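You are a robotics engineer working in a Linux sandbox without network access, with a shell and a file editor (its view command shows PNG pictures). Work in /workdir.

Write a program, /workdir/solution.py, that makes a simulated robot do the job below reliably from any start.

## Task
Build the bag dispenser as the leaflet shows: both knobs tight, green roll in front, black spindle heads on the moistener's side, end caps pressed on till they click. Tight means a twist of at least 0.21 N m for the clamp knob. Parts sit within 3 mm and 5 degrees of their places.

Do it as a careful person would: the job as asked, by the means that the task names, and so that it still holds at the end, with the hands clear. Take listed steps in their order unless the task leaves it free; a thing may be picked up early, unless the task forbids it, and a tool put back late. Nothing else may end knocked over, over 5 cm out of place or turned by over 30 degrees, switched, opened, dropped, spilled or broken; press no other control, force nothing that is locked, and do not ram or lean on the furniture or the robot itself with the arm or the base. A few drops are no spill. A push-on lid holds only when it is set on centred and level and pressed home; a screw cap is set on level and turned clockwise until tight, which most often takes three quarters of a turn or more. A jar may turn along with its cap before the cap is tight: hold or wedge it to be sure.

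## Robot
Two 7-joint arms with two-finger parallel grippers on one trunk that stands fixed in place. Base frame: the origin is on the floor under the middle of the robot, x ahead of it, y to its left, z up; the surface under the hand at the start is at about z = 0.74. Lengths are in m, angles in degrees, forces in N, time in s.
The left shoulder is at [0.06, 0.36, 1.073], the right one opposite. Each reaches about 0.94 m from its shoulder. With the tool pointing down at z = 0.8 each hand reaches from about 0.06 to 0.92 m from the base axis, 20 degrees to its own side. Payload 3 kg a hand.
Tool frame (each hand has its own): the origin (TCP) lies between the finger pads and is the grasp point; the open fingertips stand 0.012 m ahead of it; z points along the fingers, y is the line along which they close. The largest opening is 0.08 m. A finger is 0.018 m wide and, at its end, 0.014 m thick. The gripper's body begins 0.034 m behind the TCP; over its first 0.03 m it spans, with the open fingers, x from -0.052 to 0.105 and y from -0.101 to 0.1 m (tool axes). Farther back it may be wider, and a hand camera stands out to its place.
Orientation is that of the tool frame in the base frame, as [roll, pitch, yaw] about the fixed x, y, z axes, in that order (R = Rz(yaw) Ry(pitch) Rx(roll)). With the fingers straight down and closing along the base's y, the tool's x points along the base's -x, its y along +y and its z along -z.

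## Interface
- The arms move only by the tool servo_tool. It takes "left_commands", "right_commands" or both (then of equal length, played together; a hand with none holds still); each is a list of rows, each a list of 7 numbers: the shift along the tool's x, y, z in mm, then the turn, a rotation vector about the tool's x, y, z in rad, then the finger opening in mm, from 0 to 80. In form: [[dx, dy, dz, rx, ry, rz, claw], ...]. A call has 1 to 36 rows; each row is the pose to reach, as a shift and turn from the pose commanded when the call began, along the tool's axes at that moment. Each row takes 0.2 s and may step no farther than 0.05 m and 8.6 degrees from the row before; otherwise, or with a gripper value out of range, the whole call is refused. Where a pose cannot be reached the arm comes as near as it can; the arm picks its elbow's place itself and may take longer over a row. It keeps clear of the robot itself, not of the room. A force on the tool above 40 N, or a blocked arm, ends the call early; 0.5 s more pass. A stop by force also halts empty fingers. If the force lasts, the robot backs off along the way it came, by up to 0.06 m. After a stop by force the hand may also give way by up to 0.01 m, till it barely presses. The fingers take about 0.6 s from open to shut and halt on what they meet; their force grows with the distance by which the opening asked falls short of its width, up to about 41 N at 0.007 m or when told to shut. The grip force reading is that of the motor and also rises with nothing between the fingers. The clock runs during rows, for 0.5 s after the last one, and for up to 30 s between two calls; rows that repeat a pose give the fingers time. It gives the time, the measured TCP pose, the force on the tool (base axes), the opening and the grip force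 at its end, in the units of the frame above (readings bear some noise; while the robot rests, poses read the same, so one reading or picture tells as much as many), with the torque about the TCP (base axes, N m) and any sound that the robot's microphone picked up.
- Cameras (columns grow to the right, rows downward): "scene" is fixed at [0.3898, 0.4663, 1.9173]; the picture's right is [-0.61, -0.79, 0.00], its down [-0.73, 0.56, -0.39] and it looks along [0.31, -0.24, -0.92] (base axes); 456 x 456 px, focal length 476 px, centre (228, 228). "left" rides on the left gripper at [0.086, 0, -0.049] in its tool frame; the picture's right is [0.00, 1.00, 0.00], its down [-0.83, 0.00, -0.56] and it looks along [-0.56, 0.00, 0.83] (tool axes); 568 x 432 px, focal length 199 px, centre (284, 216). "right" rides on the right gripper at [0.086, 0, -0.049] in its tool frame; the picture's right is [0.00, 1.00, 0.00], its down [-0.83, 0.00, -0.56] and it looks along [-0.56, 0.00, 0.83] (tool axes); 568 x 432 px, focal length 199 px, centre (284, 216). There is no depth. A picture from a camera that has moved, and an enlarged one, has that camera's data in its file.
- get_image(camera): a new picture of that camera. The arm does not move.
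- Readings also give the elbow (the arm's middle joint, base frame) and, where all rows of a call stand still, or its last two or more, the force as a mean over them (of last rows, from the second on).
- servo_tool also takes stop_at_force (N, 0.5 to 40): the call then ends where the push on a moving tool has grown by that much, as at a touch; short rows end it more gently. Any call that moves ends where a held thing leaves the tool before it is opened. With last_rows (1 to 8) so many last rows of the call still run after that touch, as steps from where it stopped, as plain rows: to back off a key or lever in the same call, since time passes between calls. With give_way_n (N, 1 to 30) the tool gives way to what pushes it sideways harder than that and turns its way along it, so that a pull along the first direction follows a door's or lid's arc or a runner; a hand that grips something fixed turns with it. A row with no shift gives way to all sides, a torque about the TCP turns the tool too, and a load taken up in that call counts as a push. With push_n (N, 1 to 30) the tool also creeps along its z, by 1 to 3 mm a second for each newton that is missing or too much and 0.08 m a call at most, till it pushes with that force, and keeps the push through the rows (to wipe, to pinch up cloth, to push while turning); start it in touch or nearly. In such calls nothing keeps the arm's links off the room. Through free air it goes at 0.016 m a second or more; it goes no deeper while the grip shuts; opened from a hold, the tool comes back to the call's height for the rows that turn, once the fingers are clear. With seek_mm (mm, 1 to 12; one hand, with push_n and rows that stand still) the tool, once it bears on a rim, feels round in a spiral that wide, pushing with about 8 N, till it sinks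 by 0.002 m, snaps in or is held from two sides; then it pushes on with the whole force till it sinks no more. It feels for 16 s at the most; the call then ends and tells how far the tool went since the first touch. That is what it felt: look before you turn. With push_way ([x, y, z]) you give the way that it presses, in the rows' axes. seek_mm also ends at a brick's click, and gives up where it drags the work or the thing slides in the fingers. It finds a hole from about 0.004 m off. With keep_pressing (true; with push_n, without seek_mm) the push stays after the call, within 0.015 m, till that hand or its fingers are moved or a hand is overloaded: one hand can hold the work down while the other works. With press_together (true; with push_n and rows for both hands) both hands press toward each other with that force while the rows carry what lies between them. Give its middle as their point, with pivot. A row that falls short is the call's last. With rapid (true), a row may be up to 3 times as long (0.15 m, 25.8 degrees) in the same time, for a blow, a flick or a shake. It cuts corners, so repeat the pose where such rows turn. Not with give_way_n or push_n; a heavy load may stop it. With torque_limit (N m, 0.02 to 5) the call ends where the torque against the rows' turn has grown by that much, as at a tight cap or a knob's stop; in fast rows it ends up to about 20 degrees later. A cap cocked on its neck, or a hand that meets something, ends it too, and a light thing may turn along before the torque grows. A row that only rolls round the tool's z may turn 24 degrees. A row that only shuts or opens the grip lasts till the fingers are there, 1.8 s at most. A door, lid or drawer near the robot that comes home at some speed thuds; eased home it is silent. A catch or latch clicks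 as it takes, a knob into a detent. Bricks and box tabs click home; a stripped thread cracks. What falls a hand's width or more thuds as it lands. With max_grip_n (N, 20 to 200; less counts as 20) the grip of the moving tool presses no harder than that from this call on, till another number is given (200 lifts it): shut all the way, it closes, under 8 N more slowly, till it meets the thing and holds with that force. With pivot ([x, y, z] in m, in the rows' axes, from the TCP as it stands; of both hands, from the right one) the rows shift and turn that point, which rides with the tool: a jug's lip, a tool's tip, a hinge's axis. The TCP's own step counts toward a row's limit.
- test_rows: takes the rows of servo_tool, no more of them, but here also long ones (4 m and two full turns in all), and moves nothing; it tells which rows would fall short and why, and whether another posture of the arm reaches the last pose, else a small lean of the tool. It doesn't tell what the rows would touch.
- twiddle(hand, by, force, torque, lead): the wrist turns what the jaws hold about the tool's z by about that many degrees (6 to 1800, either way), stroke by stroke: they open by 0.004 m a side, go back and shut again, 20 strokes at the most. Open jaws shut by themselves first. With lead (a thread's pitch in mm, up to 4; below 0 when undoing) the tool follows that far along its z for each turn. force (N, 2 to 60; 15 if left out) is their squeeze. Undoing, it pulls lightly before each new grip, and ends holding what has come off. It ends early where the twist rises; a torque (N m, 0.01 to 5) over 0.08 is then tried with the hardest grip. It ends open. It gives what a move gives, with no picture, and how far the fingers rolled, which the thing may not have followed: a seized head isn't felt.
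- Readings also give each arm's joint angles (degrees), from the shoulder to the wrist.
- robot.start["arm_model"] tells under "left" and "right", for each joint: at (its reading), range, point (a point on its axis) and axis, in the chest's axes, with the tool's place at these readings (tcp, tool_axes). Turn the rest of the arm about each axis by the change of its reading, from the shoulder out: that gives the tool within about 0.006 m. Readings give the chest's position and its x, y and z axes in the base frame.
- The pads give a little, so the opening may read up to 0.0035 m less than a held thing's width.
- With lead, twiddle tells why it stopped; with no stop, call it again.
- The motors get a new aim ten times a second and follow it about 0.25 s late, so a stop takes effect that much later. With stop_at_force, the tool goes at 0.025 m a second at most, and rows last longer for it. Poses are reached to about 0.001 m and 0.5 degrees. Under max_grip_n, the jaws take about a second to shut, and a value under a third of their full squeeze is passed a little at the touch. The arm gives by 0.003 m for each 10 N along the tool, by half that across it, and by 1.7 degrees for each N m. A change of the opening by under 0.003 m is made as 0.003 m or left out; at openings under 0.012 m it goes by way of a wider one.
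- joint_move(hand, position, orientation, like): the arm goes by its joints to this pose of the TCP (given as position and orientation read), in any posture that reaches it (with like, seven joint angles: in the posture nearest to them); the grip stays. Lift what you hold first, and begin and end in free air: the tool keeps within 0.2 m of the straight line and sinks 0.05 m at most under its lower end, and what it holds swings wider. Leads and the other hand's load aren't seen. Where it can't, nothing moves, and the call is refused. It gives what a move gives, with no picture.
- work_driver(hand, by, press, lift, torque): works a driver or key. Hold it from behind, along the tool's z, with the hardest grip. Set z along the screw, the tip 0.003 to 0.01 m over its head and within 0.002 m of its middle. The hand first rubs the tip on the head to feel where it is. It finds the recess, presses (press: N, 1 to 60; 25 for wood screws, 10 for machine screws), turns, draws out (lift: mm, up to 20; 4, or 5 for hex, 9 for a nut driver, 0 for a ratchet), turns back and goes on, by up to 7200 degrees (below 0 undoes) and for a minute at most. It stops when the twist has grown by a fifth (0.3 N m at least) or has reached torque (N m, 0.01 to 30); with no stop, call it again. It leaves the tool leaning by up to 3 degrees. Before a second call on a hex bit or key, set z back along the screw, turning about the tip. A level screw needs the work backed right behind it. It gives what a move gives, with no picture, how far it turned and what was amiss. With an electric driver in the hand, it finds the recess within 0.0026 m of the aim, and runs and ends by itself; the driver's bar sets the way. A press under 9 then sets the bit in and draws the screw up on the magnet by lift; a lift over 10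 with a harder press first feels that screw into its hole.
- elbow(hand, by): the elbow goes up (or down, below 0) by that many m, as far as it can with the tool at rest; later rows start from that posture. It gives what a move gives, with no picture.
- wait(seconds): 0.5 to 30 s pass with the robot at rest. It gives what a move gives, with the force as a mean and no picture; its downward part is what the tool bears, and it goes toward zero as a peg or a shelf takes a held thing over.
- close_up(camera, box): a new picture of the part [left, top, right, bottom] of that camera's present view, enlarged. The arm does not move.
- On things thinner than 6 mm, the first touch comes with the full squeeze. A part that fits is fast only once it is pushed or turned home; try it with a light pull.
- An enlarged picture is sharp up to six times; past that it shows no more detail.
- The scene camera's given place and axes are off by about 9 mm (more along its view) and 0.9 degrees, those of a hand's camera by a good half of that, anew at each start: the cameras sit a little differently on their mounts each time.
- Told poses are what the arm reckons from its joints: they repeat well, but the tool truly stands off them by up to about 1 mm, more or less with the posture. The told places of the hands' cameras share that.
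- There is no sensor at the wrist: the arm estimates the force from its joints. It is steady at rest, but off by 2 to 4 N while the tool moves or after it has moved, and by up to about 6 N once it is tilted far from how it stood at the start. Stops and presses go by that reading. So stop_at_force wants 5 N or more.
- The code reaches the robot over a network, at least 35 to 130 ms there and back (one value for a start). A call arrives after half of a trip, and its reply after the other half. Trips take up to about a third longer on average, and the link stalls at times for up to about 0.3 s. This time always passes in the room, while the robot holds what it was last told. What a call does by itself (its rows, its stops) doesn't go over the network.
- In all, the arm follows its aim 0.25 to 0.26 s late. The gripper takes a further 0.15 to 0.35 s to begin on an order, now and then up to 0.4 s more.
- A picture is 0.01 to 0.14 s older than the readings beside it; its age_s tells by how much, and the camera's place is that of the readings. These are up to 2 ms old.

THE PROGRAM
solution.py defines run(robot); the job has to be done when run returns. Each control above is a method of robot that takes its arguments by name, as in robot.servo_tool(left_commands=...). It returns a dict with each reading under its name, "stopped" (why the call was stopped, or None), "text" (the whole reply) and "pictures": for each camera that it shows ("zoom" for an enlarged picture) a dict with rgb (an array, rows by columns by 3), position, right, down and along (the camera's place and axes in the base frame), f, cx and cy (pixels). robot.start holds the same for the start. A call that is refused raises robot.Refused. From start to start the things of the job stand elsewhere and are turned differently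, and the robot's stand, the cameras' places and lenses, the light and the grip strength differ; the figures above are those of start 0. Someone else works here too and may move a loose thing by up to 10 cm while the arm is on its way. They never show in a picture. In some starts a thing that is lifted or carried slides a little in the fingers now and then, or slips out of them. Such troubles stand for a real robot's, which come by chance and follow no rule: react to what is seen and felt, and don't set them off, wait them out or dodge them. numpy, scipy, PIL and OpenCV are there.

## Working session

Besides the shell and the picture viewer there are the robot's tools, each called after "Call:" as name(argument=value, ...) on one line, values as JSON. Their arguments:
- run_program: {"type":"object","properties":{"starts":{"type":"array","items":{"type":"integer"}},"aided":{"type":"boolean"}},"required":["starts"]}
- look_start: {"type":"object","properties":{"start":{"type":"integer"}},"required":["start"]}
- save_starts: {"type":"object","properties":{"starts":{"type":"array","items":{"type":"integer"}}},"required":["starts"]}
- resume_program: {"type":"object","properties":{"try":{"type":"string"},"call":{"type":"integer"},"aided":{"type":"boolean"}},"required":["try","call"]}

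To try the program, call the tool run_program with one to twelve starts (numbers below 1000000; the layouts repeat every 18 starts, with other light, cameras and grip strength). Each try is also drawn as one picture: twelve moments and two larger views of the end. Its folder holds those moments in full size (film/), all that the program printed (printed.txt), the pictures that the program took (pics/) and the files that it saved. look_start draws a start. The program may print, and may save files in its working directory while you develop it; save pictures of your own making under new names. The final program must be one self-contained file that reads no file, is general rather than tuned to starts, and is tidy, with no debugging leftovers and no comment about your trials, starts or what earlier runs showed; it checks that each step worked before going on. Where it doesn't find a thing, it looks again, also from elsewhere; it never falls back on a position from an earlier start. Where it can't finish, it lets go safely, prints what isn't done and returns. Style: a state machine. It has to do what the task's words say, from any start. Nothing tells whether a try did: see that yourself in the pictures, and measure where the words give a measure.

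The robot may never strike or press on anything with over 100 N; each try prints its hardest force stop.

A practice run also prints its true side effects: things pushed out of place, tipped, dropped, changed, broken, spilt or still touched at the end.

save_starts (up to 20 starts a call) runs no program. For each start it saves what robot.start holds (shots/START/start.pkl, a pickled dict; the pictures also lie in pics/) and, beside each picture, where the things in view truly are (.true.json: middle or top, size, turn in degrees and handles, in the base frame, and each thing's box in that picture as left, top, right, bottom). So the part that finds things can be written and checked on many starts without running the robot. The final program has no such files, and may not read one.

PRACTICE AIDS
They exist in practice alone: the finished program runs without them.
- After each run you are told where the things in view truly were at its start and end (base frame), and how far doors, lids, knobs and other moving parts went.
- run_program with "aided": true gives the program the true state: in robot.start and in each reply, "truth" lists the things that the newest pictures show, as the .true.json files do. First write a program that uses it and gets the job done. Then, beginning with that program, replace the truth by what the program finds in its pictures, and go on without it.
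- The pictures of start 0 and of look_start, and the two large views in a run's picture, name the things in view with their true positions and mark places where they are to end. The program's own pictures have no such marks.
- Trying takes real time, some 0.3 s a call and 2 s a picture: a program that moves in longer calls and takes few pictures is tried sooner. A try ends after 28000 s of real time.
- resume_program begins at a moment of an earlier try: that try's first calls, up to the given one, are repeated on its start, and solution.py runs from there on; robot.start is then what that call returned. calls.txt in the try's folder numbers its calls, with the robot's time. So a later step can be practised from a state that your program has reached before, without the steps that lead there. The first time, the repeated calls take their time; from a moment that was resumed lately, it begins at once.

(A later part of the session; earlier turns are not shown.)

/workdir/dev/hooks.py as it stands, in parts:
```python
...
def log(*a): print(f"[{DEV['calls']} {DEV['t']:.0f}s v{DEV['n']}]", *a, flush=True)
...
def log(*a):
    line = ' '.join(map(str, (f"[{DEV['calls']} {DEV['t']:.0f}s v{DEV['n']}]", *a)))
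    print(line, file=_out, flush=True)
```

Call:
run_program(starts=[36,39,41,44])

```text
start 36: the program ran to its end; ended at 1583 s after 644 calls; force stops 0; side effects: none; picture: runs/040_start36/film.png
truly, at the start (base frame, m): dispenser base middle [0.756, 0.109, 0.754], turned -5.0 degrees; dispenser cheek middle [0.857, -0.126, 0.782], turned -49.0 degrees; dispenser cheek middle [0.913, 0.34, 0.782], turned 88.0 degrees; green produce roll middle [0.632, 0.389, 0.765], turned -177.0 degrees; roll spindle middle [0.664, -0.306, 0.766], turned -178.0 degrees; red produce roll middle [0.717, 0.39, 0.765], turned -164.0 degrees; roll spindle middle [0.724, -0.306, 0.766], turned -178.0 degrees; tongue bar middle [0.9, 0.507, 0.771], turned -102.0 degrees; notice plate middle [0.954, 0.496, 0.785], turned -102.0 degrees; finger moistener middle [0.816, -0.339, 0.756], turned -91.0 degrees; clamp knob middle [0.651, -0.091, 0.755], turned -1.0 degrees; clamp knob middle [0.704, -0.175, 0.755], turned -112.0 degrees; end cap middle [0.601, 0.556, 0.751], turned -156.0 degrees; end cap middle [0.823, 0.528, 0.751], turned -178.0 degrees; spindle rest middle [0.694, -0.294, 0.754], turned -90.0 degrees
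truly, at the end (base frame, m): dispenser base middle [0.655, 0.135, 0.754], turned -91.0 degrees; dispenser cheek middle [0.654, 0.045, 0.79], turned -91.0 degrees; dispenser cheek middle [0.657, 0.226, 0.79], turned 89.0 degrees; green produce roll middle [0.62, 0.135, 0.792], turned -1.0 degrees; roll spindle middle [0.691, 0.132, 0.795], turned -1.0 degrees; red produce roll middle [0.692, 0.134, 0.792], turned 179.0 degrees; roll spindle middle [0.62, 0.134, 0.795], turned 179.0 degrees; tongue bar middle [0.9, 0.507, 0.771], turned -102.0 degrees; notice plate middle [0.954, 0.496, 0.785], turned -102.0 degrees; finger moistener middle [0.816, -0.339, 0.756], turned -91.0 degrees; clamp knob middle [0.653, 0.02, 0.768], turned -21.0 degrees; clamp knob middle [0.657, 0.25, 0.768], turned 153.0 degrees; end cap middle [0.692, 0.211, 0.795], turned -1.0 degrees; end cap middle [0.823, 0.528, 0.751], turned -178.0 degrees; bread bag roll middle [0.674, -0.637, 0.762], turned 0.0 degrees; snack bag roll middle [0.674, -0.712, 0.762], turned 0.0 degrees
While trying to turn the base toward the robot: the left hand did not get there: out of reach.
While trying to press the end caps on: there is no place to which a hand can bring the end cap.
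While trying to press the end caps on: there is no place to which a hand can bring the end cap.
While trying to press the end caps on: there is no place to which a hand can bring the end cap.
While trying to press the end caps on: there is no place to which a hand can bring the end cap.
While trying to press the end caps on: there is no place to which a hand can bring the end cap.
While trying to press the end caps on: there is no place to which a hand can bring the end cap.
Not done: press the end caps on; set the notice plate and the tongue bar in their notches; put the moistener in its ring; check the finished dispenser.

start 39: the program ran to its end; ended at 1380 s after 852 calls; force stops 0; side effects: none; picture: runs/040_start39/film.png
truly, at the start (base frame, m): dispenser base middle [0.769, 0.058, 0.754], turned 55.0 degrees; dispenser cheek middle [0.864, -0.235, 0.782], turned 66.0 degrees; dispenser cheek middle [0.958, 0.385, 0.782], turned -8.0 degrees; green produce roll middle [0.615, 0.345, 0.765], turned -174.0 degrees; roll spindle middle [0.645, -0.312, 0.766], turned 153.0 degrees; red produce roll middle [0.737, 0.341, 0.765], turned 178.0 degrees; roll spindle middle [0.697, -0.341, 0.766], turned 153.0 degrees; tongue bar middle [0.806, 0.438, 0.771], turned -90.0 degrees; notice plate middle [0.862, 0.438, 0.785], turned -90.0 degrees; finger moistener middle [0.862, -0.381, 0.756], turned -99.0 degrees; clamp knob middle [0.656, -0.175, 0.755], turned -83.0 degrees; clamp knob middle [0.594, -0.178, 0.755], turned -100.0 degrees; end cap middle [0.678, 0.405, 0.751], turned -165.0 degrees; end cap middle [0.634, 0.453, 0.751], turned -171.0 degrees; spindle rest middle [0.677, -0.316, 0.754], turned -120.0 degrees
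truly, at the end (base frame, m): dispenser base middle [0.732, 0.084, 0.754], turned -65.0 degrees; dispenser cheek middle [0.861, -0.223, 0.782], turned 71.0 degrees; dispenser cheek middle [0.958, 0.385, 0.782], turned -8.0 degrees; green produce roll middle [0.615, 0.345, 0.765], turned -174.0 degrees; roll spindle middle [0.645, -0.312, 0.766], turned 153.0 degrees; red produce roll middle [0.737, 0.341, 0.765], turned 178.0 degrees; roll spindle middle [0.697, -0.341, 0.766], turned 153.0 degrees; tongue bar middle [0.806, 0.438, 0.771], turned -90.0 degrees; notice plate middle [0.862, 0.438, 0.785], turned -90.0 degrees; finger moistener middle [0.862, -0.381, 0.756], turned -99.0 degrees; clamp knob middle [0.656, -0.175, 0.755], turned -83.0 degrees; clamp knob middle [0.594, -0.178, 0.755], turned -100.0 degrees; end cap middle [0.678, 0.405, 0.751], turned -165.0 degrees; end cap middle [0.634, 0.453, 0.751], turned -171.0 degrees; bread bag roll middle [0.674, -0.687, 0.762], turned 0.0 degrees; spindle rest middle [0.677, -0.316, 0.754], turned -120.0 degrees
While trying to turn the base toward the robot: the left hand did not get there: out of reach.
While trying to turn the base toward the robot: the left hand did not get there: out of reach.
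While trying to turn the base toward the robot: the cheek has slipped in the fingers.
While trying to turn the base toward the robot: the cheek has slipped in the fingers.
While trying to clear the hands: the left hand did not get there: stopped in row 1 (right hand): the held thing left the tool; the commanded pose is now the measured one.
While trying to turn the base toward the robot: the cheek has slipped in the fingers.
Not done: turn the base toward the robot; set the cheeks on the base; screw both knobs tight; hang the rolls on their spindles; press the end caps on; set the notice plate and the tongue bar in their notches; put the moistener in its ring; check the finished dispenser.

start 41: the program ran to its end; ended at 952 s after 681 calls; force stops 0; side effects: none; picture: runs/040_start41/film.png
truly, at the start (base frame, m): dispenser base middle [0.751, -0.103, 0.754], turned -1.0 degrees; dispenser cheek middle [0.827, -0.276, 0.782], turned -87.0 degrees; dispenser cheek middle [0.917, 0.119, 0.782], turned 66.0 degrees; green produce roll middle [0.616, 0.212, 0.765], turned -167.0 degrees; roll spindle middle [0.64, -0.443, 0.766], turned -179.0 degrees; red produce roll middle [0.7, 0.262, 0.765], turned 180.0 degrees; roll spindle middle [0.7, -0.444, 0.766], turned -179.0 degrees; tongue bar middle [0.826, 0.373, 0.771], turned -83.0 degrees; notice plate middle [0.881, 0.38, 0.785], turned -83.0 degrees; finger moistener middle [0.839, -0.388, 0.756], turned 65.0 degrees; clamp knob middle [0.623, -0.264, 0.755], turned 82.0 degrees; clamp knob middle [0.7, -0.23, 0.755], turned -100.0 degrees; end cap middle [0.604, 0.357, 0.751], turned 166.0 degrees; end cap middle [0.764, 0.413, 0.751], turned -170.0 degrees; spindle rest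 middle [0.671, -0.432, 0.754], turned -92.0 degrees
truly, at the end (base frame, m): dispenser base middle [0.741, 0.019, 0.754], turned -56.0 degrees; dispenser cheek middle [0.83, -0.278, 0.782], turned -84.0 degrees; dispenser cheek middle [0.917, 0.119, 0.782], turned 66.0 degrees; green produce roll middle [0.616, 0.212, 0.765], turned -167.0 degrees; roll spindle middle [0.64, -0.443, 0.766], turned -179.0 degrees; red produce roll middle [0.7, 0.262, 0.765], turned 180.0 degrees; roll spindle middle [0.7, -0.444, 0.766], turned -179.0 degrees; tongue bar middle [0.826, 0.373, 0.771], turned -83.0 degrees; notice plate middle [0.881, 0.38, 0.785], turned -83.0 degrees; finger moistener middle [0.839, -0.388, 0.756], turned 65.0 degrees; clamp knob middle [0.623, -0.264, 0.755], turned 82.0 degrees; clamp knob middle [0.7, -0.23, 0.755], turned -100.0 degrees; end cap middle [0.604, 0.357, 0.751], turned 166.0 degrees; end cap middle [0.764, 0.413, 0.751], turned -170.0 degrees; spindle rest middle [0.671, -0.432, 0.754], turned -92.0 degrees; bread bag roll middle [0.674, -0.787, 0.762], turned 0.0 degrees
While trying to turn the base toward the robot: the left hand did not get there: out of reach.
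While trying to turn the base toward the robot: the cheek has slipped in the fingers.
While trying to turn the base toward the robot: the cheek has slipped in the fingers.
Not done: turn the base toward the robot; set the cheeks on the base; screw both knobs tight; hang the rolls on their spindles; press the end caps on; set the notice plate and the tongue bar in their notches; put the moistener in its ring; check the finished dispenser.

start 44: the program ran to its end; ended at 1002 s after 710 calls; force stops 0; side effects: none; picture: runs/040_start44/film.png
truly, at the start (base frame, m): dispenser base middle [0.781, 0.031, 0.754], turned 161.0 degrees; dispenser cheek middle [0.842, -0.168, 0.782], turned -93.0 degrees; dispenser cheek middle [0.957, 0.261, 0.782], turned 62.0 degrees; green produce roll middle [0.622, 0.36, 0.765], turned 153.0 degrees; roll spindle middle [0.65, -0.358, 0.766], turned -174.0 degrees; red produce roll middle [0.742, 0.249, 0.765], turned 180.0 degrees; roll spindle middle [0.71, -0.354, 0.766], turned -174.0 degrees; tongue bar middle [0.897, 0.455, 0.771], turned -76.0 degrees; notice plate middle [0.951, 0.469, 0.785], turned -76.0 degrees; finger moistener middle [0.807, -0.332, 0.756], turned 44.0 degrees; clamp knob middle [0.609, -0.183, 0.755], turned -84.0 degrees; clamp knob middle [0.684, -0.194, 0.755], turned -71.0 degrees; end cap middle [0.717, 0.53, 0.751], turned 157.0 degrees; end cap middle [0.82, 0.492, 0.751], turned 149.0 degrees; figure one tile middle [0.682, 0.829, 0.78], turned -90.0 degrees; figure five tile middle [0.682, 0.899, 0.78], turned -90.0 degrees
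truly, at the end (base frame, m): dispenser base middle [0.739, -0.024, 0.754], turned -124.0 degrees; dispenser cheek middle [0.851, -0.229, 0.782], turned -92.0 degrees; dispenser cheek middle [0.891, 0.251, 0.782], turned 61.0 degrees; green produce roll middle [0.622, 0.36, 0.765], turned 153.0 degrees; roll spindle middle [0.65, -0.358, 0.766], turned -174.0 degrees; red produce roll middle [0.742, 0.249, 0.765], turned 180.0 degrees; roll spindle middle [0.71, -0.354, 0.766], turned -174.0 degrees; tongue bar middle [0.897, 0.455, 0.771], turned -76.0 degrees; notice plate middle [0.951, 0.469, 0.785], turned -76.0 degrees; finger moistener middle [0.807, -0.332, 0.756], turned 44.0 degrees; clamp knob middle [0.609, -0.183, 0.755], turned -84.0 degrees; clamp knob middle [0.684, -0.194, 0.755], turned -71.0 degrees; end cap middle [0.717, 0.53, 0.751], turned 157.0 degrees; end cap middle [0.82, 0.492, 0.751], turned 149.0 degrees; bread bag roll middle [0.674, -0.687, 0.762], turned 0.0 degrees; spindle rest middle [0.679, -0.344, 0.754], turned -86.0 degrees
While trying to turn the base toward the robot: the cheek is not where it was thought to be.
While trying to turn the base toward the robot: the right hand did not get there: out of reach.
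Not done: turn the base toward the robot; set the cheeks on the base; screw both knobs tight; hang the rolls on their spindles; press the end caps on; set the notice plate and the tongue bar in their notches; put the moistener in its ring; check the finished dispenser.
```

```bash
cd /workdir; for d in runs/040_*; do echo == $d; cat $d/printed.txt | cut -c1-200 | tail -12; done
```

```text
== runs/040_start36
While trying to turn the base toward the robot: the left hand did not get there: out of reach.
While trying to press the end caps on: there is no place to which a hand can bring the end cap.
While trying to press the end caps on: there is no place to which a hand can bring the end cap.
While trying to press the end caps on: there is no place to which a hand can bring the end cap.
While trying to press the end caps on: there is no place to which a hand can bring the end cap.
While trying to press the end caps on: there is no place to which a hand can bring the end cap.
While trying to press the end caps on: there is no place to which a hand can bring the end cap.
Not done: press the end caps on; set the notice plate and the tongue bar in their notches; put the moistener in its ring; check the finished dispenser.
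== runs/040_start39
While trying to turn the base toward the robot: the left hand did not get there: out of reach.
While trying to turn the base toward the robot: the left hand did not get there: out of reach.
While trying to turn the base toward the robot: the cheek has slipped in the fingers.
While trying to turn the base toward the robot: the cheek has slipped in the fingers.
While trying to clear the hands: the left hand did not get there: stopped in row 1 (right hand): the held thing left the tool; the commanded pose is now the measured one.
While trying to turn the base toward the robot: the cheek has slipped in the fingers.
Not done: turn the base toward the robot; set the cheeks on the base; screw both knobs tight; hang the rolls on their spindles; press the end caps on; set the notice plate and the tongue bar in their 
== runs/040_start41
While trying to turn the base toward the robot: the left hand did not get there: out of reach.
While trying to turn the base toward the robot: the cheek has slipped in the fingers.
While trying to turn the base toward the robot: the cheek has slipped in the fingers.
Not done: turn the base toward the robot; set the cheeks on the base; screw both knobs tight; hang the rolls on their spindles; press the end caps on; set the notice plate and the tongue bar in their 
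== runs/040_start44
While trying to turn the base toward the robot: the cheek is not where it was thought to be.
While trying to turn the base toward the robot: the right hand did not get there: out of reach.
Not done: turn the base toward the robot; set the cheeks on the base; screw both knobs tight; hang the rolls on their spindles; press the end caps on; set the notice plate and the tongue bar in their 
```

```bash
cd /workdir; cat > lg.sh <<'EOF'
#!/bin/bash
# lg.sh RUN_start from to [extra grep -v]
grep -v "SNAP\|stock\|mount \|trials\|servo_tool {} .*None\|${4:-zzzz}" runs/$1/log.txt | awk -v a=${2:-0} -v b=${3:-99999} '{c=substr($1,2)+0; if(c>=a&&c<=b)print}' | sed 's/  */ /g; s/stopped in row/row/; s/the force on the tool changed by as much as was asked.*/touch/; s/\[ /[/g' | cut -c1-${W:-170}
EOF
chmod +x lg.sh; ./lg.sh 040_start41 0 999 "measure\|STATE" | head -120
```

```text
[18 39s v8] route 23 [] [750.8 -103.1 740. ] [0. 0. -0.9]
[23 71s v9] haul 5 (-1, 0) left 270 0.0 [6.1 3.9 7.5] 7.4 [563.8 -97.2 770.1] [179.7 -0.2 89.2]
[25 75s v9] TROUBLE BASE the left hand did not get there: out of reach
[45 120s v17] route 18 [] [678.2 -103.1 740. ] [0. 0. -0.5]
[51 154s v18] haul 3 (0, -1) right 0 0.0 [-5.1 -3.4 -1.6] 7.4 [573. -33.2 767.7] [179.8 0.2 164.5]
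[59 168s v20] haul 3 (0, -1) right 0 0.0 [-8.1 -1. 0.2] 7.4 [599.1 28.8 768. ] [180. 0.1 149.8]
[67 182s v22] haul 5 (0, -1) right 0 0.0 [-3.7 0.3 -8.3] 7.4 [676.7 112.2 767.9] [180. 0.1 125. ]
[70 185s v23] take cheek right [825.1 -248.5 815. ] [-180. 12. -176.8] [827. -250. 815.] [-180. 12. -176.8]
[86 205s v26] right servo_tool {'stop_at_force': 7} [826.5 -250.4 815.9] [179.6 12.4 -177. ] F [-1.4 2.1 -1.3] M [-0.32 -0.23 -0.04] w 5.1 42.8 | None {}
[89 208s v27] route 7 [] [741.4 17.3 740. ] [0. 0. -55.6]
[89 208s v27] take cheek right [826.4 -250.6 815. ] [-180. 12. -176.9] [827. -250. 815.] [-180. 12. -176.9]
[103 223s v30] right servo_tool {'stop_at_force': 7} [827.1 -250.6 815.8] [179.6 12.6 -177. ] F [-0.7 0. -0.3] M [-0.08 -0.05 0.11] w 5.1 42.7 | None {}
[106 226s v31] route 7 [] [741.4 17.3 740. ] [0. 0. -55.6]
[106 226s v31] take cheek right [826.7 -250.7 815. ] [-180. 12. -176.9] [827. -250. 815.] [-180. 12. -176.9]
[122 244s v34] right servo_tool {'stop_at_force': 7} [827.3 -250.2 815.6] [-179.9 11.8 -176.9] F [0.2 -0.4 -0.3] M [-0.01 -0.06 -0.02] w 5.1 43.3 | None {}
[125 248s v35] route 7 [] [741.4 17.3 740. ] [0. 0. -55.6]
[125 248s v35] take cheek right [826.3 -250.7 815. ] [-180. 12. -177.] [827. -250. 815.] [-180. 12. -177.]
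[141 265s v38] right servo_tool {'stop_at_force': 7} [826.4 -249.4 815.1] [-179.9 12.2 -176.9] F [-0.5 0.8 -2.2] M [-0.05 0. 0.15] w 5.1 42.6 | None {}
[144 268s v39] route 7 [] [741.4 17.3 740. ] [0. 0. -55.6]
[144 268s v39] take cheek right [826.4 -249.5 815. ] [180. 12. -176.9] [827. -250. 815.] [180. 12. -176.9]
[160 285s v42] right servo_tool {'stop_at_force': 7} [826.7 -249.8 814.8] [-179.9 11.8 -176.9] F [-0.8 0.6 -1.7] M [0.08 -0.16 0.2 ] w 5.1 43.2 | None {}
[163 288s v43] route 7 [] [741.4 17.3 740. ] [0. 0. -55.6]
[163 288s v43] take cheek right [827. -250.2 815. ] [-180. 12. -176.9] [827. -250. 815.] [-180. 12. -176.9]
[179 305s v46] right servo_tool {'stop_at_force': 7} [826.2 -249.2 815.8] [179.6 12.1 -177. ] F [-1.1 -0.1 -1.9] M [0.11 -0.17 0.1 ] w 5.1 42.6 | None {}
[182 309s v47] route 7 [] [741.4 17.3 740. ] [0. 0. -55.6]
[182 309s v47] take cheek right [826.5 -249. 815. ] [180. 12. -176.8] [827. -250. 815.] [180. 12. -176.8]
[198 326s v50] right servo_tool {'stop_at_force': 7} [826.9 -250.1 815.4] [-179.8 12.4 -176.3] F [-0.1 -0.5 -2. ] M [-0.04 -0.2 0.05] w 5.1 42.5 | None {}
[201 329s v51] route 7 [] [741.4 17.3 740. ] [0. 0. -55.6]
[201 329s v51] take cheek right [826.9 -250.7 815. ] [-180. 12. -176.3] [827. -250. 815.] [-180. 12. -176.3]
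[217 346s v54] right servo_tool {'stop_at_force': 7} [825.8 -249.9 814.8] [179.7 12.1 -176.4] F [0.6 -0.7 0.3] M [-0.02 0.03 0.18] w 5.1 42.7 | None {}
[220 350s v55] route 7 [] [741.4 17.3 740. ] [0. 0. -55.6]
[220 350s v55] take cheek right [826. -249.8 815. ] [180. 12. -176.2] [827. -250. 815.] [180. 12. -176.2]
[236 367s v58] right servo_tool {'stop_at_force': 7} [825.9 -250.4 815.3] [-179.9 11.8 -176.4] F [-0.2 0.3 -2. ] M [-0.05 0.08 0.15] w 5.1 43.4 | None {}
[239 370s v59] route 7 [] [741.4 17.3 740. ] [0. 0. -55.6]
[239 370s v59] take cheek right [826.5 -250.6 815. ] [-180. 12. -176.4] [827. -250. 815.] [-180. 12. -176.4]
[255 388s v62] right servo_tool {'stop_at_force': 7} [826.6 -249.3 815.1] [179.9 11.8 -176.2] F [0. 1.8 -1.9] M [-0.17 -0.06 0.03] w 5.1 43.5 | None {}
[258 391s v63] route 7 [] [741.4 17.3 740. ] [0. 0. -55.6]
[258 391s v63] take cheek right [827. -249.4 815. ] [-180. 12. -176.2] [827. -250. 815.] [-180. 12. -176.2]
[274 408s v66] right servo_tool {'stop_at_force': 7} [827.5 -249.2 814.7] [-179.8 12.1 -176.2] F [-1.6 0.4 -1.9] M [-0.06 -0.29 0.08] w 5.1 42.9 | None {}
[277 411s v67] route 7 [] [741.4 17.3 740. ] [0. 0. -55.6]
[277 411s v67] take cheek right [826.9 -249.5 815. ] [-180. 12. -175.7] [827. -250. 815.] [-180. 12. -175.7]
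[293 429s v70] right servo_tool {'stop_at_force': 7} [826. -250.4 814.9] [-179.7 11.6 -175.6] F [-0.9 0.3 -1.7] M [-0.12 -0.2 0.14] w 5.1 42.9 | None {}
[296 432s v71] route 7 [] [741.4 17.3 740. ] [0. 0. -55.6]
[296 432s v71] take cheek right [826.4 -250.9 815. ] [-180. 12. -175.6] [827. -250. 815.] [-180. 12. -175.6]
[310 448s v74] right servo_tool {'stop_at_force': 7} [826.3 -249.8 814.5] [-180. 12. -175.2] F [-0.7 -0.4 -3.5] M [0.07 -0.19 0.16] w 5.1 43.0 | None {}
[313 451s v75] route 7 [] [741.4 17.3 740. ] [0. 0. -55.6]
[313 451s v75] take cheek right [826.3 -250.5 815. ] [-180. 12. -175.2] [827. -250. 815.] [-180. 12. -175.2]
[328 467s v78] right servo_tool {'stop_at_force': 7} [825.3 -249.8 815.2] [-179.9 12.2 -175.5] F [0.2 0.8 -3. ] M [-0.08 -0.04 0.13] w 5.1 43.6 | None {}
[331 471s v79] route 7 [] [741.4 17.3 740. ] [0. 0. -55.6]
[331 471s v79] take cheek right [825.9 -250.2 815. ] [-180. 12. -175.5] [827. -250. 815.] [-180. 12. -175.5]
[347 488s v82] right servo_tool {'stop_at_force': 7} [825.3 -250.1 815.8] [-180. 12.8 -175.5] F [0.4 -0.1 -1.5] M [-0.01 0.01 0.16] w 5.1 43.0 | None {}
[350 492s v83] route 7 [] [741.4 17.3 740. ] [0. 0. -55.6]
[350 492s v83] take cheek right [826.2 -250.3 815. ] [180. 12. -175.4] [827. -250. 815.] [180. 12. -175.4]
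[363 506s v86] right servo_tool {'stop_at_force': 7} [826.6 -250.2 815.5] [-179.9 12.3 -175. ] F [-0.4 -0.1 -1.7] M [0.01 -0.1 0.05] w 5.1 42.8 | None {}
[366 509s v87] route 7 [] [741.4 17.3 740. ] [0. 0. -55.6]
[366 509s v87] take cheek right [826.8 -250.4 815. ] [-180. 12. -174.9] [827. -250. 815.] [-180. 12. -174.9]
[382 527s v90] right servo_tool {'stop_at_force': 7} [825.7 -249.7 815.3] [-180. 12.4 -174.6] F [-0.3 1. -1.3] M [-0.11 -0.12 0.16] w 5.1 43.0 | None {}
[385 530s v91] route 7 [] [741.4 17.3 740. ] [0. 0. -55.6]
[385 530s v91] take cheek right [826.6 -250.3 815. ] [-180. 12. -174.5] [827. -250. 815.] [-180. 12. -174.5]
[401 547s v94] right servo_tool {'stop_at_force': 7} [826.2 -249.2 815.1] [-179.6 12.1 -174.5] F [-1.2 1.3 -1.5] M [-0.07 -0.04 0.11] w 5.1 42.9 | None {}
[404 550s v95] route 7 [] [741.4 17.3 740. ] [0. 0. -55.6]
[404 550s v95] take cheek right [826.4 -250.1 815. ] [-180. 12. -174.6] [827. -250. 815.] [-180. 12. -174.6]
[420 567s v98] right servo_tool {'stop_at_force': 7} [825.6 -249.8 814.9] [180. 12.7 -174.6] F [0.8 -0.2 -2.5] M [0.03 0.04 0.13] w 5.1 42.9 | None {}
[423 570s v99] route 7 [] [741.4 17.3 740. ] [0. 0. -55.6]
[423 570s v99] take cheek right [825.8 -249.9 815. ] [180. 12. -174.6] [827. -250. 815.] [180. 12. -174.6]
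[430 578s v100] TROUBLE BASE the cheek has slipped in the fingers
[450 624s v108] route 7 [] [740.2 17.4 740. ] [0. 0. -55.6]
[450 624s v108] take cheek right [826.1 -250.7 815. ] [180. 12. -173.9] [827. -250. 815.] [180. 12. -173.9]
[466 663s v111] right servo_tool {'stop_at_force': 7} [826.5 -248.7 815.1] [179.9 12.3 -174. ] F [-0.5 0.6 -3.7] M [-0.14 -0.18 0.06] w 5.1 42.5 | None {}
[469 666s v112] route 7 [] [740.2 17.4 740. ] [0. 0. -55.6]
[469 666s v112] take cheek right [826.8 -250.2 815. ] [-180. 12. -173.9] [827. -250. 815.] [-180. 12. -173.9]
[485 684s v115] right servo_tool {'stop_at_force': 7} [825.6 -249.8 814.6] [-179.9 12.1 -174. ] F [0.1 0.1 -1.2] M [-0.03 0.04 0.08] w 5.1 42.9 | None {}
[488 687s v116] route 7 [] [740.2 17.4 740. ] [0. 0. -55.6]
[488 687s v116] take cheek right [825.9 -250.2 815. ] [-180. 12. -174.] [827. -250. 815.] [-180. 12. -174.]
[504 704s v119] right servo_tool {'stop_at_force': 7} [826.2 -250.5 815. ] [179.7 11.8 -174. ] F [1.1 0. -1.6] M [0.06 0.06 0.13] w 5.1 42.9 | None {}
[507 708s v120] route 7 [] [740.2 17.4 740. ] [0. 0. -55.6]
[507 708s v120] take cheek right [826.6 -250.5 815. ] [-180. 12. -173.9] [827. -250. 815.] [-180. 12. -173.9]
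[523 724s v123] right servo_tool {'stop_at_force': 7} [826.6 -249.6 815. ] [180. 12. -173.9] F [0.7 0.4 -3.3] M [-0.01 -0.03 0.05] w 5.1 42.9 | None {}
[526 728s v124] route 7 [] [740.2 17.4 740. ] [0. 0. -55.6]
[526 728s v124] take cheek right [826.7 -249.8 815. ] [180. 12. -173.9] [827. -250. 815.] [180. 12. -173.9]
[539 742s v127] right servo_tool {'stop_at_force': 7} [826.8 -249.6 815.2] [180. 12. -174.] F [-0.5 0.4 -2.8] M [-0.02 -0.36 0.06] w 5.1 42.9 | None {}
[542 746s v128] route 7 [] [740.2 17.4 740. ] [0. 0. -55.6]
[542 746s v128] take cheek right [826.7 -250.1 815. ] [180. 12. -173.8] [827. -250. 815.] [180. 12. -173.8]
[555 760s v131] right servo_tool {'stop_at_force': 7} [826.3 -250.1 815.9] [179.7 11.9 -173.5] F [-0.9 1. -2.7] M [-0.07 -0.1 0.08] w 5.1 42.8 | None {}
[558 764s v132] route 7 [] [740.2 17.4 740. ] [0. 0. -55.6]
[558 764s v132] take cheek right [826.5 -250.2 815. ] [-180. 12. -173.4] [827. -250. 815.] [-180. 12. -173.4]
[565 772s v133] TROUBLE BASE the cheek has slipped in the fingers
[586 822s v141] route 7 [] [740.4 17.5 740. ] [0. 0. -55.6]
[586 822s v141] take cheek right [826.8 -250. 815. ] [180. 12. -173.6] [827. -250. 815.] [180. 12. -173.6]
[602 860s v144] right servo_tool {'stop_at_force': 7} [826.7 -250. 814.8] [-180. 12. -173.5] F [-0.3 0.6 -1.1] M [-0.2 -0.24 0.14] w 5.1 43.2 | None {}
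[605 864s v145] route 7 [] [740.4 17.5 740. ] [0. 0. -55.6]
[605 864s v145] take cheek right [826.7 -250.4 815. ] [-180. 12. -173.5] [827. -250. 815.] [-180. 12. -173.5]
[618 878s v148] right servo_tool {'stop_at_force': 7} [826.9 -249.6 814.9] [180. 12.1 -173.2] F [-0.1 0.5 -1.6] M [-0.1 -0.06 0.17] w 5.1 43.1 | None {}
[621 882s v149] route 7 [] [740.4 17.5 740. ] [0. 0. -55.6]
[621 882s v149] take cheek right [827.1 -250. 815. ] [-180. 12. -173.6] [827. -250. 815.] [-180. 12. -173.6]
[636 898s v152] right servo_tool {'stop_at_force': 7} [826.7 -249.8 815.2] [-180. 12.7 -173.5] F [-0.4 0.9 -2.2] M [-0.01 -0.1 0.12] w 5.1 43.1 | None {}
[639 901s v153] route 7 [] [740.4 17.5 740. ] [0. 0. -55.6]
[639 901s v153] take cheek right [826.5 -250. 815. ] [-180. 12. -173.4] [827. -250. 815.] [-180. 12. -173.4]
[655 918s v156] right servo_tool {'stop_at_force': 7} [826.5 -250.5 815.2] [-180. 11.9 -173.5] F [-0.8 -0.1 -1. ] M [0.01 0.04 0.09] w 5.1 42.8 | None {}
[658 922s v157] route 7 [] [740.4 17.5 740. ] [0. 0. -55.6]
[658 922s v157] take cheek right [826.2 -250.7 815. ] [-180. 12. -173.5] [827. -250. 815.] [-180. 12. -173.5]
[672 937s v160] right servo_tool {'stop_at_force': 7} [826.1 -250.2 815.4] [179.6 12.2 -173.7] F [-0.4 0.4 -1.8] M [-0.1 -0.17 0.11] w 5.1 42.8 | None {}
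```

```bash
cd /workdir; W=150 ./lg.sh 040_start41 423 431; W=150 ./lg.sh 040_start41 558 566; echo; W=130 ./lg.sh 040_start39 0 330 "measure\|STATE\|stop_at" | head -50; grep -B4 "TROUBLE" runs/040_start39/log.txt | grep -v SNAP | tail -22 | sed 's/  */ /g' | cut -c1-200
```

```text
[423 570s v99] measure right cheek 0.89 [-0.18 -1.18 0. ] [0. 0. 0.02]
[423 570s v99] STATE BASE
[423 570s v99] route 7 [] [741.4 17.3 740. ] [0. 0. -55.6]
[423 570s v99] take cheek right [825.8 -249.9 815. ] [180. 12. -174.6] [827. -250. 815.] [180. 12. -174.6]
[425 572s v100] measure right cheek 0.88 [-0.05 -0.41 -0. ] [0. 0. 0.05]
[430 578s v100] TROUBLE BASE the cheek has slipped in the fingers
[430 578s v100] STATE RECOVER
[558 764s v132] measure right cheek 0.92 [0.19 -0.57 0. ] [0. 0. 0.42]
[558 764s v132] STATE BASE
[558 764s v132] route 7 [] [740.2 17.4 740. ] [0. 0. -55.6]
[558 764s v132] take cheek right [826.5 -250.2 815. ] [-180. 12. -173.4] [827. -250. 815.] [-180. 12. -173.4]
[560 765s v133] measure right cheek 0.87 [-0.09 0.18 -0. ] [0. 0. 0.01]
[565 772s v133] TROUBLE BASE the cheek has slipped in the fingers
[565 772s v133] STATE RECOVER

[18 39s v8] route 75 [] [769.9 58.1 740. ] [0. 0. 55.1]
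[23 73s v9] haul 4 (-1, 0) left 270 0.0 [2.3 12.9 3.7] 7.4 [671.7 -80.5 767.3] [179.9 -0.2 145.3]
[25 77s v9] TROUBLE BASE the left hand did not get there: out of reach
[45 124s v17] route 69 [] [737.9 13. 740. ] [0. 0. 54.9]
[50 157s v18] haul 4 (0, -1) left 180 0.0 [-3.3 -4.3 -4.8] 7.4 [606.6 -16.8 766.9] [180. 0.1 35.2]
[58 173s v20] haul 7 (-1, 0) left 270 0.0 [3.6 13.6 5.1] 7.4 [524. -72.7 768.2] [179.9 -0.5 125.3]
[60 177s v20] TROUBLE BASE the left hand did not get there: out of reach
[80 223s v28] route 61 [] [618. -6.8 740. ] [0. 0. 35.2]
[85 259s v29] haul 7 (0, -1) left 180 0.0 [-4.7 1.1 -11.1] 7.4 [475.9 78.2 765.2] [-180. -0.2 0.4]
[93 273s v31] haul 3 (0, -1) left 180 0.0 [-8.3 2.4 1.6] 7.4 [484.7 144.8 767.2] [-179.8 0. -14.7]
[101 286s v33] haul 2 (0, -1) left 180 0.0 [-9.8 1.2 3.2] 7.4 [500.3 187.6 767.3] [-179.8 -0.5 -24.6]
[110 309s v35] haul 3 (1, 0) left 90 0.0 [-15.8 6.5 11. ] 7.4 [540.3 167.8 769.8] [179.8 0.3 -114.9]
[118 324s v37] haul 3 (1, 0) left 90 0.0 [-14.5 5.7 5. ] 7.4 [580.3 148.4 767.7] [179.9 0.1 -114.9]
[126 336s v39] haul 6 (1, 0) left 90 0.0 [-16.8 5.7 6.5] 7.4 [661.7 111.2 767.5] [179.8 0. -115.1]
[134 354s v41] haul 6 (0, 1) left 0 0.0 [-5.3 2.4 -6.9] 7.4 [639.1 -24.3 767.6] [-180. 0.2 -175.1]
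[142 371s v43] haul 7 (-1, 0) left 270 0.0 [4. 5. 5.] 7.4 [537.5 -30. 768.7] [179.5 -0.4 95.3]
[150 381s v45] haul 2 (-1, 0) left 270 0.0 [2.7 4.8 5. ] 7.4 [508.2 -33.2 769.6] [179.5 0.3 95.5]
[158 398s v47] haul 3 (0, -1) left 180 0.0 [-6.4 2. -1.7] 7.4 [509.4 34.5 767.6] [-179.9 0. -9.6]
[166 413s v49] haul 3 (0, -1) left 180 0.0 [-9.4 2.7 7.9] 7.4 [529.2 99.4 769.8] [-179.8 -0.5 -24.8]
[174 428s v51] haul 3 (0, -1) left 180 0.0 [-8.4 5.6 3.5] 7.4 [565.7 158. 767.8] [180. 0.1 -39.7]
[183 446s v53] haul 3 (0, -1) left 0 0.0 [-3.6 3.1 -4.2] 7.4 [617.2 203.5 767.1] [180. -0.1 125.6]
[191 460s v55] haul 3 (1, 0) left 90 0.0 [-12.5 10.7 5.8] 7.4 [640. 167.3 766.7] [179.9 -0.3 -144.8]
[199 473s v57] haul 2 (0, -1) left 0 0.0 [-6. 0.5 -3.5] 7.4 [682.3 188.5 766.8] [180. -0.1 115.6]
[202 477s v58] take cheek right [853.1 -261.3 815. ] [180. 12. 156.1] [852. -250. 815.] [180. 12. 156.1]
[221 502s v62] route 5 [] [731.7 82.9 740. ] [0. 0. -64.7]
[221 502s v62] take cheek right [835.3 -241.8 815. ] [180. 12. 155.8] [833.8 -241.8 815. ] [180. 12. 155.8]
[240 524s v66] route 5 [] [731.7 82.9 740. ] [0. 0. -64.7]
[240 524s v66] take cheek right [833.8 -241.7 815. ] [180. 12. 155.9] [833.7 -241.8 815. ] [180. 12. 155.9]
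[259 546s v70] route 5 [] [731.7 82.9 740. ] [0. 0. -64.7]
[259 546s v70] take cheek right [834.2 -241.5 815. ] [180. 12. 155.9] [833.7 -241.8 815. ] [180. 12. 155.9]
[276 565s v74] route 5 [] [731.7 82.9 740. ] [0. 0. -64.7]
[276 565s v74] take cheek right [834.7 -242.9 815. ] [180. 12. 156.1] [833.7 -241.9 815. ] [180. 12. 156.1]
[295 587s v78] route 5 [] [731.7 82.9 740. ] [0. 0. -64.7]
[295 587s v78] take cheek right [834.2 -242.4 815. ] [180. 12. 156.6] [833.6 -242.1 815. ] [180. 12. 156.6]
[314 608s v82] route 5 [] [731.7 82.9 740. ] [0. 0. -64.7]
[314 608s v82] take cheek right [834. -241.6 815. ] [180. 12. 156.9] [833.6 -242.2 815. ] [180. 12. 156.9]
[60 177s v20] TROUBLE BASE the left hand did not get there: out of reach
--
[383 688s v98] STATE BASE
[383 688s v98] route 5 [] [731.7 82.9 740. ] [ 0. 0. -64.7]
[383 688s v98] take cheek right [ 834. -241.7 815. ] [180. 12. 157.2] [ 833.6 -242.2 815. ] [180. 12. 157.2]
[385 689s v99] measure right cheek 0.88 [-0.11 0.23 0. ] [0. 0. 0.11]
[390 696s v99] TROUBLE BASE the cheek has slipped in the fingers
--
[580 964s v143] STATE BASE
[580 964s v143] route 5 [] [732.4 83.8 740. ] [ 0. 0. -64.5]
[580 964s v143] take cheek right [ 851.5 -249.4 815. ] [180. 12. 157.8] [ 852. -250. 815.] [180. 12. 157.8]
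[582 966s v144] measure right cheek 0.89 [ 0.24 -0.23 0. ] [0. 0. 0.02]
[587 973s v144] TROUBLE BASE the cheek has slipped in the fingers
[587 973s v144] STATE RECOVER
[588 976s v144] left servo_tool {} [659.6 159.8 982.2] [-179.9 0. 104.8] F [0.6 0.5 0.2] M [-0.07 0.13 -0.19] w 31.6 0.1 | stopped in row 1 (right hand): the held thing left the tool; the commanded po
[588 976s v144] TROUBLE RECOVER the left hand did not get there: stopped in row 1 (right hand): the held thing left the tool; the commanded pose is now the measured one
--
[609 1025s v152] route 5 [] [731.8 83.6 740. ] [ 0. 0. -64.7]
[609 1025s v152] take cheek right [ 848.2 -253. 815. ] [180. 12. 163.] [ 852. -250. 815.] [180. 12. 163.]
[611 1048s v153] measure right cheek 0.86 [0.03 0.47 0. ] [0. 0. 0.09]
[618 1057s v154] measure right cheek held 0.8 [-0.04 -0.2 0.07] [-0.17 0.04 0.09]
[618 1057s v154] TROUBLE BASE the cheek has slipped in the fingers
```

```bash
cd /workdir; W=130 ./lg.sh 040_start44 0 400 "measure\|STATE\|stop_at" | head -48; echo;  W=130 ./lg.sh 040_start36 0 600 "measure\|STATE\|stop_at\|sight\|squeeze" | head -70
```

```text
[18 40s v8] route 42 ['cheek'] [781.7 31.8 740. ] [0. 0. 160.6]
[18 40s v8] take cheek right [823.8 -138.8 815. ] [180. 12. 177.3] [832. -174.1 815. ] [180. 12. 177.3]
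[28 79s v10] TROUBLE BASE the cheek is not where it was thought to be
[56 132s v20] route 40 ['cheek', 'knob'] [781.7 31.6 740. ] [0. 0. 160.7]
[56 132s v20] take cheek right [798.8 -147.8 815. ] [180. 12. 177.2] [852. -200. 815.] [180. 12. 177.2]
[76 180s v24] route 42 [] [781.7 31.6 740. ] [0. 0. 160.7]
[81 194s v25] haul 7 (1, 0) right 270 0.0 [9.5 -8.5 4.6] 7.3 [578.8 100.3 769.8] [-179.9 -0.3 -109.8]
[83 197s v25] TROUBLE BASE the right hand did not get there: out of reach
[103 244s v33] route 36 [] [687.7 62.9 740. ] [0. 0. 160.8]
[108 272s v34] haul 1 (0, -1) left 180 0.0 [-6.6 3.4 -2.5] 7.3 [586.6 123.7 765.7] [180. 0. 155.9]
[116 288s v36] haul 6 (1, 0) left 270 0.0 [2.8 -0.2 11.2] 7.3 [506.2 157.7 770.1] [-179.5 0.1 -114.2]
[124 306s v38] haul 7 (0, 1) left 180 0.0 [-4.6 1.9 -3.8] 7.3 [487. 0.8 768.7] [180. -0.3 -169. ]
[132 320s v40] haul 3 (0, 1) left 180 0.0 [-0.3 -2.9 -11.3] 7.3 [508.4 -63.2 767.7] [-179.9 -0.2 -154.2]
[140 331s v42] haul 1 (0, 1) left 180 0.0 [-1.1 1.8 -8.3] 7.3 [519.7 -83.4 769.2] [-180. 0.1 -149.4]
[148 347s v44] haul 3 (-1, 0) left 90 0.0 [-10.7 -0.4 0.3] 7.3 [556.3 -60.2 768.4] [180. -0.2 120.9]
[156 361s v46] haul 3 (-1, 0) left 90 0.0 [-9.2 0.6 0.5] 7.3 [595.7 -36.7 768. ] [180. 0.2 120.4]
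[164 378s v48] haul 3 (0, 1) left 180 0.0 [-5.6 0.9 -8.2] 7.3 [638.8 -89.7 767.8] [180. 0.5 -134.6]
[172 389s v50] haul 2 (0, 1) left 180 0.0 [1.3 -2.4 -8.5] 7.3 [675. -118.7 767. ] [-179.9 -0.1 -124.6]
[175 393s v51] take cheek left [926.2 246.3 815. ] [169. 24.6 147.1] [859.4 234.5 815. ] [180. 25. 151.8]
[194 418s v55] route 7 [] [738.9 -23.6 740. ] [0. 0. -124.1]
[194 418s v55] take cheek left [877.3 224.7 815. ] [180. 25. 151.9] [877. 225. 815.] [180. 25. 151.9]
[210 436s v59] route 7 [] [738.9 -23.6 740. ] [0. 0. -124.1]
[210 436s v59] take cheek left [876.2 225.9 815. ] [180. 25. 151.9] [877. 225. 815.] [180. 25. 151.9]
[227 455s v63] route 7 [] [738.9 -23.6 740. ] [0. 0. -124.1]
[227 455s v63] take cheek left [877.2 225.4 815. ] [180. 25. 151.8] [877. 225. 815.] [180. 25. 151.8]
[246 476s v67] route 7 [] [738.9 -23.6 740. ] [0. 0. -124.1]
[246 476s v67] take cheek left [876.2 225.2 815. ] [180. 25. 151.8] [877. 225. 815.] [180. 25. 151.8]
[265 497s v71] route 7 [] [738.9 -23.6 740. ] [0. 0. -124.1]
[265 497s v71] take cheek left [876.7 224.9 815. ] [180. 25. 151.6] [877. 225. 815.] [180. 25. 151.6]
[282 516s v75] route 7 [] [738.9 -23.6 740. ] [0. 0. -124.1]
[282 516s v75] take cheek left [876.5 225.1 815. ] [180. 25. 151.5] [877. 225. 815.] [180. 25. 151.5]
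[301 538s v79] route 7 [] [738.9 -23.6 740. ] [0. 0. -124.1]
[301 538s v79] take cheek left [877. 225.9 815. ] [-180. 25. 151.8] [877. 225. 815.] [-180. 25. 151.8]
[320 559s v83] route 7 [] [738.9 -23.6 740. ] [0. 0. -124.1]
[320 559s v83] take cheek left [876.6 226.1 815. ] [-180. 25. 151.9] [877. 225. 815.] [-180. 25. 151.9]
[339 580s v87] route 7 [] [738.9 -23.6 740. ] [0. 0. -124.1]
[339 580s v87] take cheek left [876.4 225.5 815. ] [-180. 25. 152.2] [877. 225. 815.] [-180. 25. 152.2]
[355 599s v91] route 7 [] [738.9 -23.6 740. ] [0. 0. -124.1]
[355 599s v91] take cheek left [877. 226.1 815. ] [-180. 25. 151.9] [877. 225. 815.] [-180. 25. 151.9]
[374 620s v95] route 7 [] [738.9 -23.6 740. ] [0. 0. -124.1]
[374 620s v95] take cheek left [876.7 225.2 815. ] [-180. 25. 151.8] [877. 225. 815.] [-180. 25. 151.8]
[393 642s v99] route 7 [] [738.9 -23.6 740. ] [0. 0. -124.1]
[393 642s v99] take cheek left [876.3 225.2 815. ] [-180. 25. 151.9] [877. 225. 815.] [-180. 25. 151.9]

[18 40s v8] route 39 [] [756. 109.5 740. ] [0. 0. -5.3]
[23 71s v9] haul 3 (0, 1) left 0 0.0 [-5.2 2.5 -0.6] 7.3 [644.1 50.8 767.7] [-179.9 -0.2 -170.2]
[31 88s v11] haul 7 (-1, 0) left 270 0.0 [5. 7.8 7.1] 7.3 [543.8 37.8 769.3] [179.5 0.2 99.9]
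[33 91s v11] TROUBLE BASE the left hand did not get there: out of reach
[53 137s v19] route 29 [] [657.7 56.9 740. ] [0. 0. 9.1]
[58 163s v20] haul 4 (-1, 0) left 270 0.0 [2.7 8.1 5.2] 7.3 [487. 31.5 769.5] [179.6 0.3 99. ]
[66 180s v22] haul 3 (0, -1) left 0 0.0 [-2.5 1.9 1.9] 7.3 [482.3 98.4 767.5] [180. 0.1 174.2]
[74 195s v24] haul 3 (0, -1) left 0 0.0 [-7.2 4.3 1.7] 7.3 [498.9 165.4 766.8] [179.8 -0.1 158.8]
[82 210s v26] haul 3 (0, -1) left 0 0.0 [-4.8 1.9 -2.2] 7.3 [531.5 224.4 769.9] [-180. -0.1 144.4]
[90 226s v28] haul 3 (1, 0) left 90 0.0 [-11. 5.4 8.8] 7.3 [565.1 198. 768.1] [179.9 -0.2 -126.3]
[98 238s v30] haul 2 (1, 0) left 90 0.0 [-12.9 5.6 6.7] 7.3 [590.4 180.7 767.1] [-180. 0. -125.8]
[106 254s v32] haul 5 (0, -1) left 0 0.0 [-6.4 2.5 -3.8] 7.3 [676.7 255. 768. ] [-180. 0.1 119.2]
[114 270s v34] haul 6 (0, -1) left 0 0.0 [0.8 -0.2 -3. ] 7.3 [655.9 21. 767.5] [179.9 0. 88.7]
[117 273s v35] take cheek right [838.5 -104.8 815. ] [-180. 12. -139.4] [656.9 72.9 823. ] [180. 12. 178.8]
[140 309s v41] short [0.69 0.67 -0.59]
[144 313s v43] left cheek [-0.25 0.7 -0.91]
[144 313s v43] take cheek left [892.5 311.1 815. ] [180. 25. 178.4] [638.7 199.5 823.5] [-180. 25.1 178.9]
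[168 350s v49] short [-0. -0.14 -0.17]
[172 354s v51] left cheek [-0.04 0.35 -0.81]
[172 354s v51] take knob right [651.6 -91. 770. ] [-180. 0. -105.] [656.2 21.1 790.2] [180. -0.1 -105.9]
[195 387s v57] short [-0.03 -0.34 0.06]
[199 390s v59] left knob [-0.07 -0.07 -0.66]
[213 439s v63] wound [7.69 5.5 ] [-0.04 -0.02 0.02]
[224 486s v65] wound [7.69 5.5 3.9 ] [-0.04 -0.02 0.02 -0.03 -0.03 -0.02]
[235 533s v67] wound [7.69 5.5 3.9 2.3 ] [-0.04 -0.02 0.02 -0.03 -0.03 -0.02 -0.03 -0.03 -0.04]
[246 579s v69] wound [7.69 5.5 3.9 2.3 0.78] [-0.04 -0.02 0.02 -0.03 -0.03 -0.02 -0.03 -0.03 -0.04 -0.02 -0.03 -0.02]
[251 595s v71] wound [7.69 5.5 3.9 2.3 0.78 0.34] [-0.04 -0.02 0.02 -0.03 -0.03 -0.02 -0.03 -0.03 -0.04 -0.02 -0.03 -0.02 -0.02]
[256 611s v73] wound [7.69 5.5 3.9 2.3 0.78 0.34 -0.29] [-0.04 -0.02 0.02 -0.03 -0.03 -0.02 -0.03 -0.03 -0.04 -0.02 -0.03 -0.02 -0
[261 627s v75] wound [7.69 5.5 3.9 2.3 0.78 0.34 -0.29 -0.49] [-0.04 -0.02 0.02 -0.03 -0.03 -0.02 -0.03 -0.03 -0.04 -0.02 -0.03 -0
[266 642s v77] wound [7.69 5.5 3.9 2.3 0.78 0.34 -0.29 -0.49 -0.58] [-0.04 -0.02 0.02 -0.03 -0.03 -0.02 -0.03 -0.03 -0.04 -0.02 -0
[267 646s v77] take knob left [704.2 -175.4 770. ] [180. 25. 135.] [777. 300. 770.] [180. 25. 88.7]
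[284 681s v81] take knob left [777.8 299. 770. ] [-180. 0. 133.7] [659.2 251.1 790.2] [179.9 0.1 103.7]
[307 709s v87] short [0.49 0.38 0.7 ]
[311 712s v89] left knob [0.38 0.52 -0.42]
[325 760s v93] wound [7.09 5.75] [-0.08 -0.01 0.01]
[336 808s v95] wound [7.09 5.75 4.08] [-0.08 -0.01 0.01 0. -0.01 0.02]
[347 856s v97] wound [7.09 5.75 4.08 2.71] [-0.08 -0.01 0.01 0. -0.01 0.02 0.01 0.02 -0.01]
[358 903s v99] wound [7.09 5.75 4.08 2.71 1.03] [-0.08 -0.01 0.01 0. -0.01 0.02 0.01 0.02 -0.01 -0.03 -0.02 0.02]
[363 918s v101] wound [7.09 5.75 4.08 2.71 1.03 0.42] [-0.08 -0.01 0.01 0. -0.01 0.02 0.01 0.02 -0.01 -0.03 -0.02 0.02 0.04]
[368 934s v103] wound [7.09 5.75 4.08 2.71 1.03 0.42 -0.09] [-0.08 -0.01 0.01 0. -0.01 0.02 0.01 0.02 -0.01 -0.03 -0.02 0.02 0.04 
[373 950s v105] wound [7.09 5.75 4.08 2.71 1.03 0.42 -0.09 -0.3 ] [-0.08 -0.01 0.01 0. -0.01 0.02 0.01 0.02 -0.01 -0.03 -0.02 0.02
[378 967s v107] wound [7.09 5.75 4.08 2.71 1.03 0.42 -0.09 -0.3 -0.32] [-0.08 -0.01 0.01 0. -0.01 0.02 0.01 0.02 -0.01 -0.03 -0.02
[379 970s v107] take red roll left [713.6 410. 770.6] [-164.7 11.6 109.3] [691.7 154.5 802.5] [180. 12. 89.]
[405 1000s v113] take spindle right [663.9 -382.4 772. ] [-180. 12. -90.4] [691. 56.5 802.4] [180. 12. -90.7]
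[438 1049s v120] take green roll left [630.9 408.8 770.8] [-180. 12. 92.9] [620.6 156.8 802.3] [-180. 12.1 88.8]
[465 1086s v126] take spindle right [724.2 -382.7 772. ] [180. 12. -90.3] [618.9 57.2 802. ] [180. 12. -90.7]
[498 1133s v133] take end cap left [602.5 553.9 756.5] [180. 0. -71.3] [692.5 215. 800.5] [180. -0. 89.3]
[502 1148s v134] take end cap left [600.9 557.8 756.5] [180. 0. 112.1] [692.5 215. 800.5] [180. -0. 89.3]
[529 1192s v142] cap [-1.38 0.11 0.23]
[533 1195s v144] left end cap [-0.03 -0.15 1.31]
[548 1212s v148] cap True -1.2670188930595654
[548 1212s v148] TROUBLE CAPS there is no place to which a hand can bring the end cap
[571 1281s v156] TROUBLE CAPS there is no place to which a hand can bring the end cap
[589 1349s v164] TROUBLE CAPS there is no place to which a hand can bring the end cap
```

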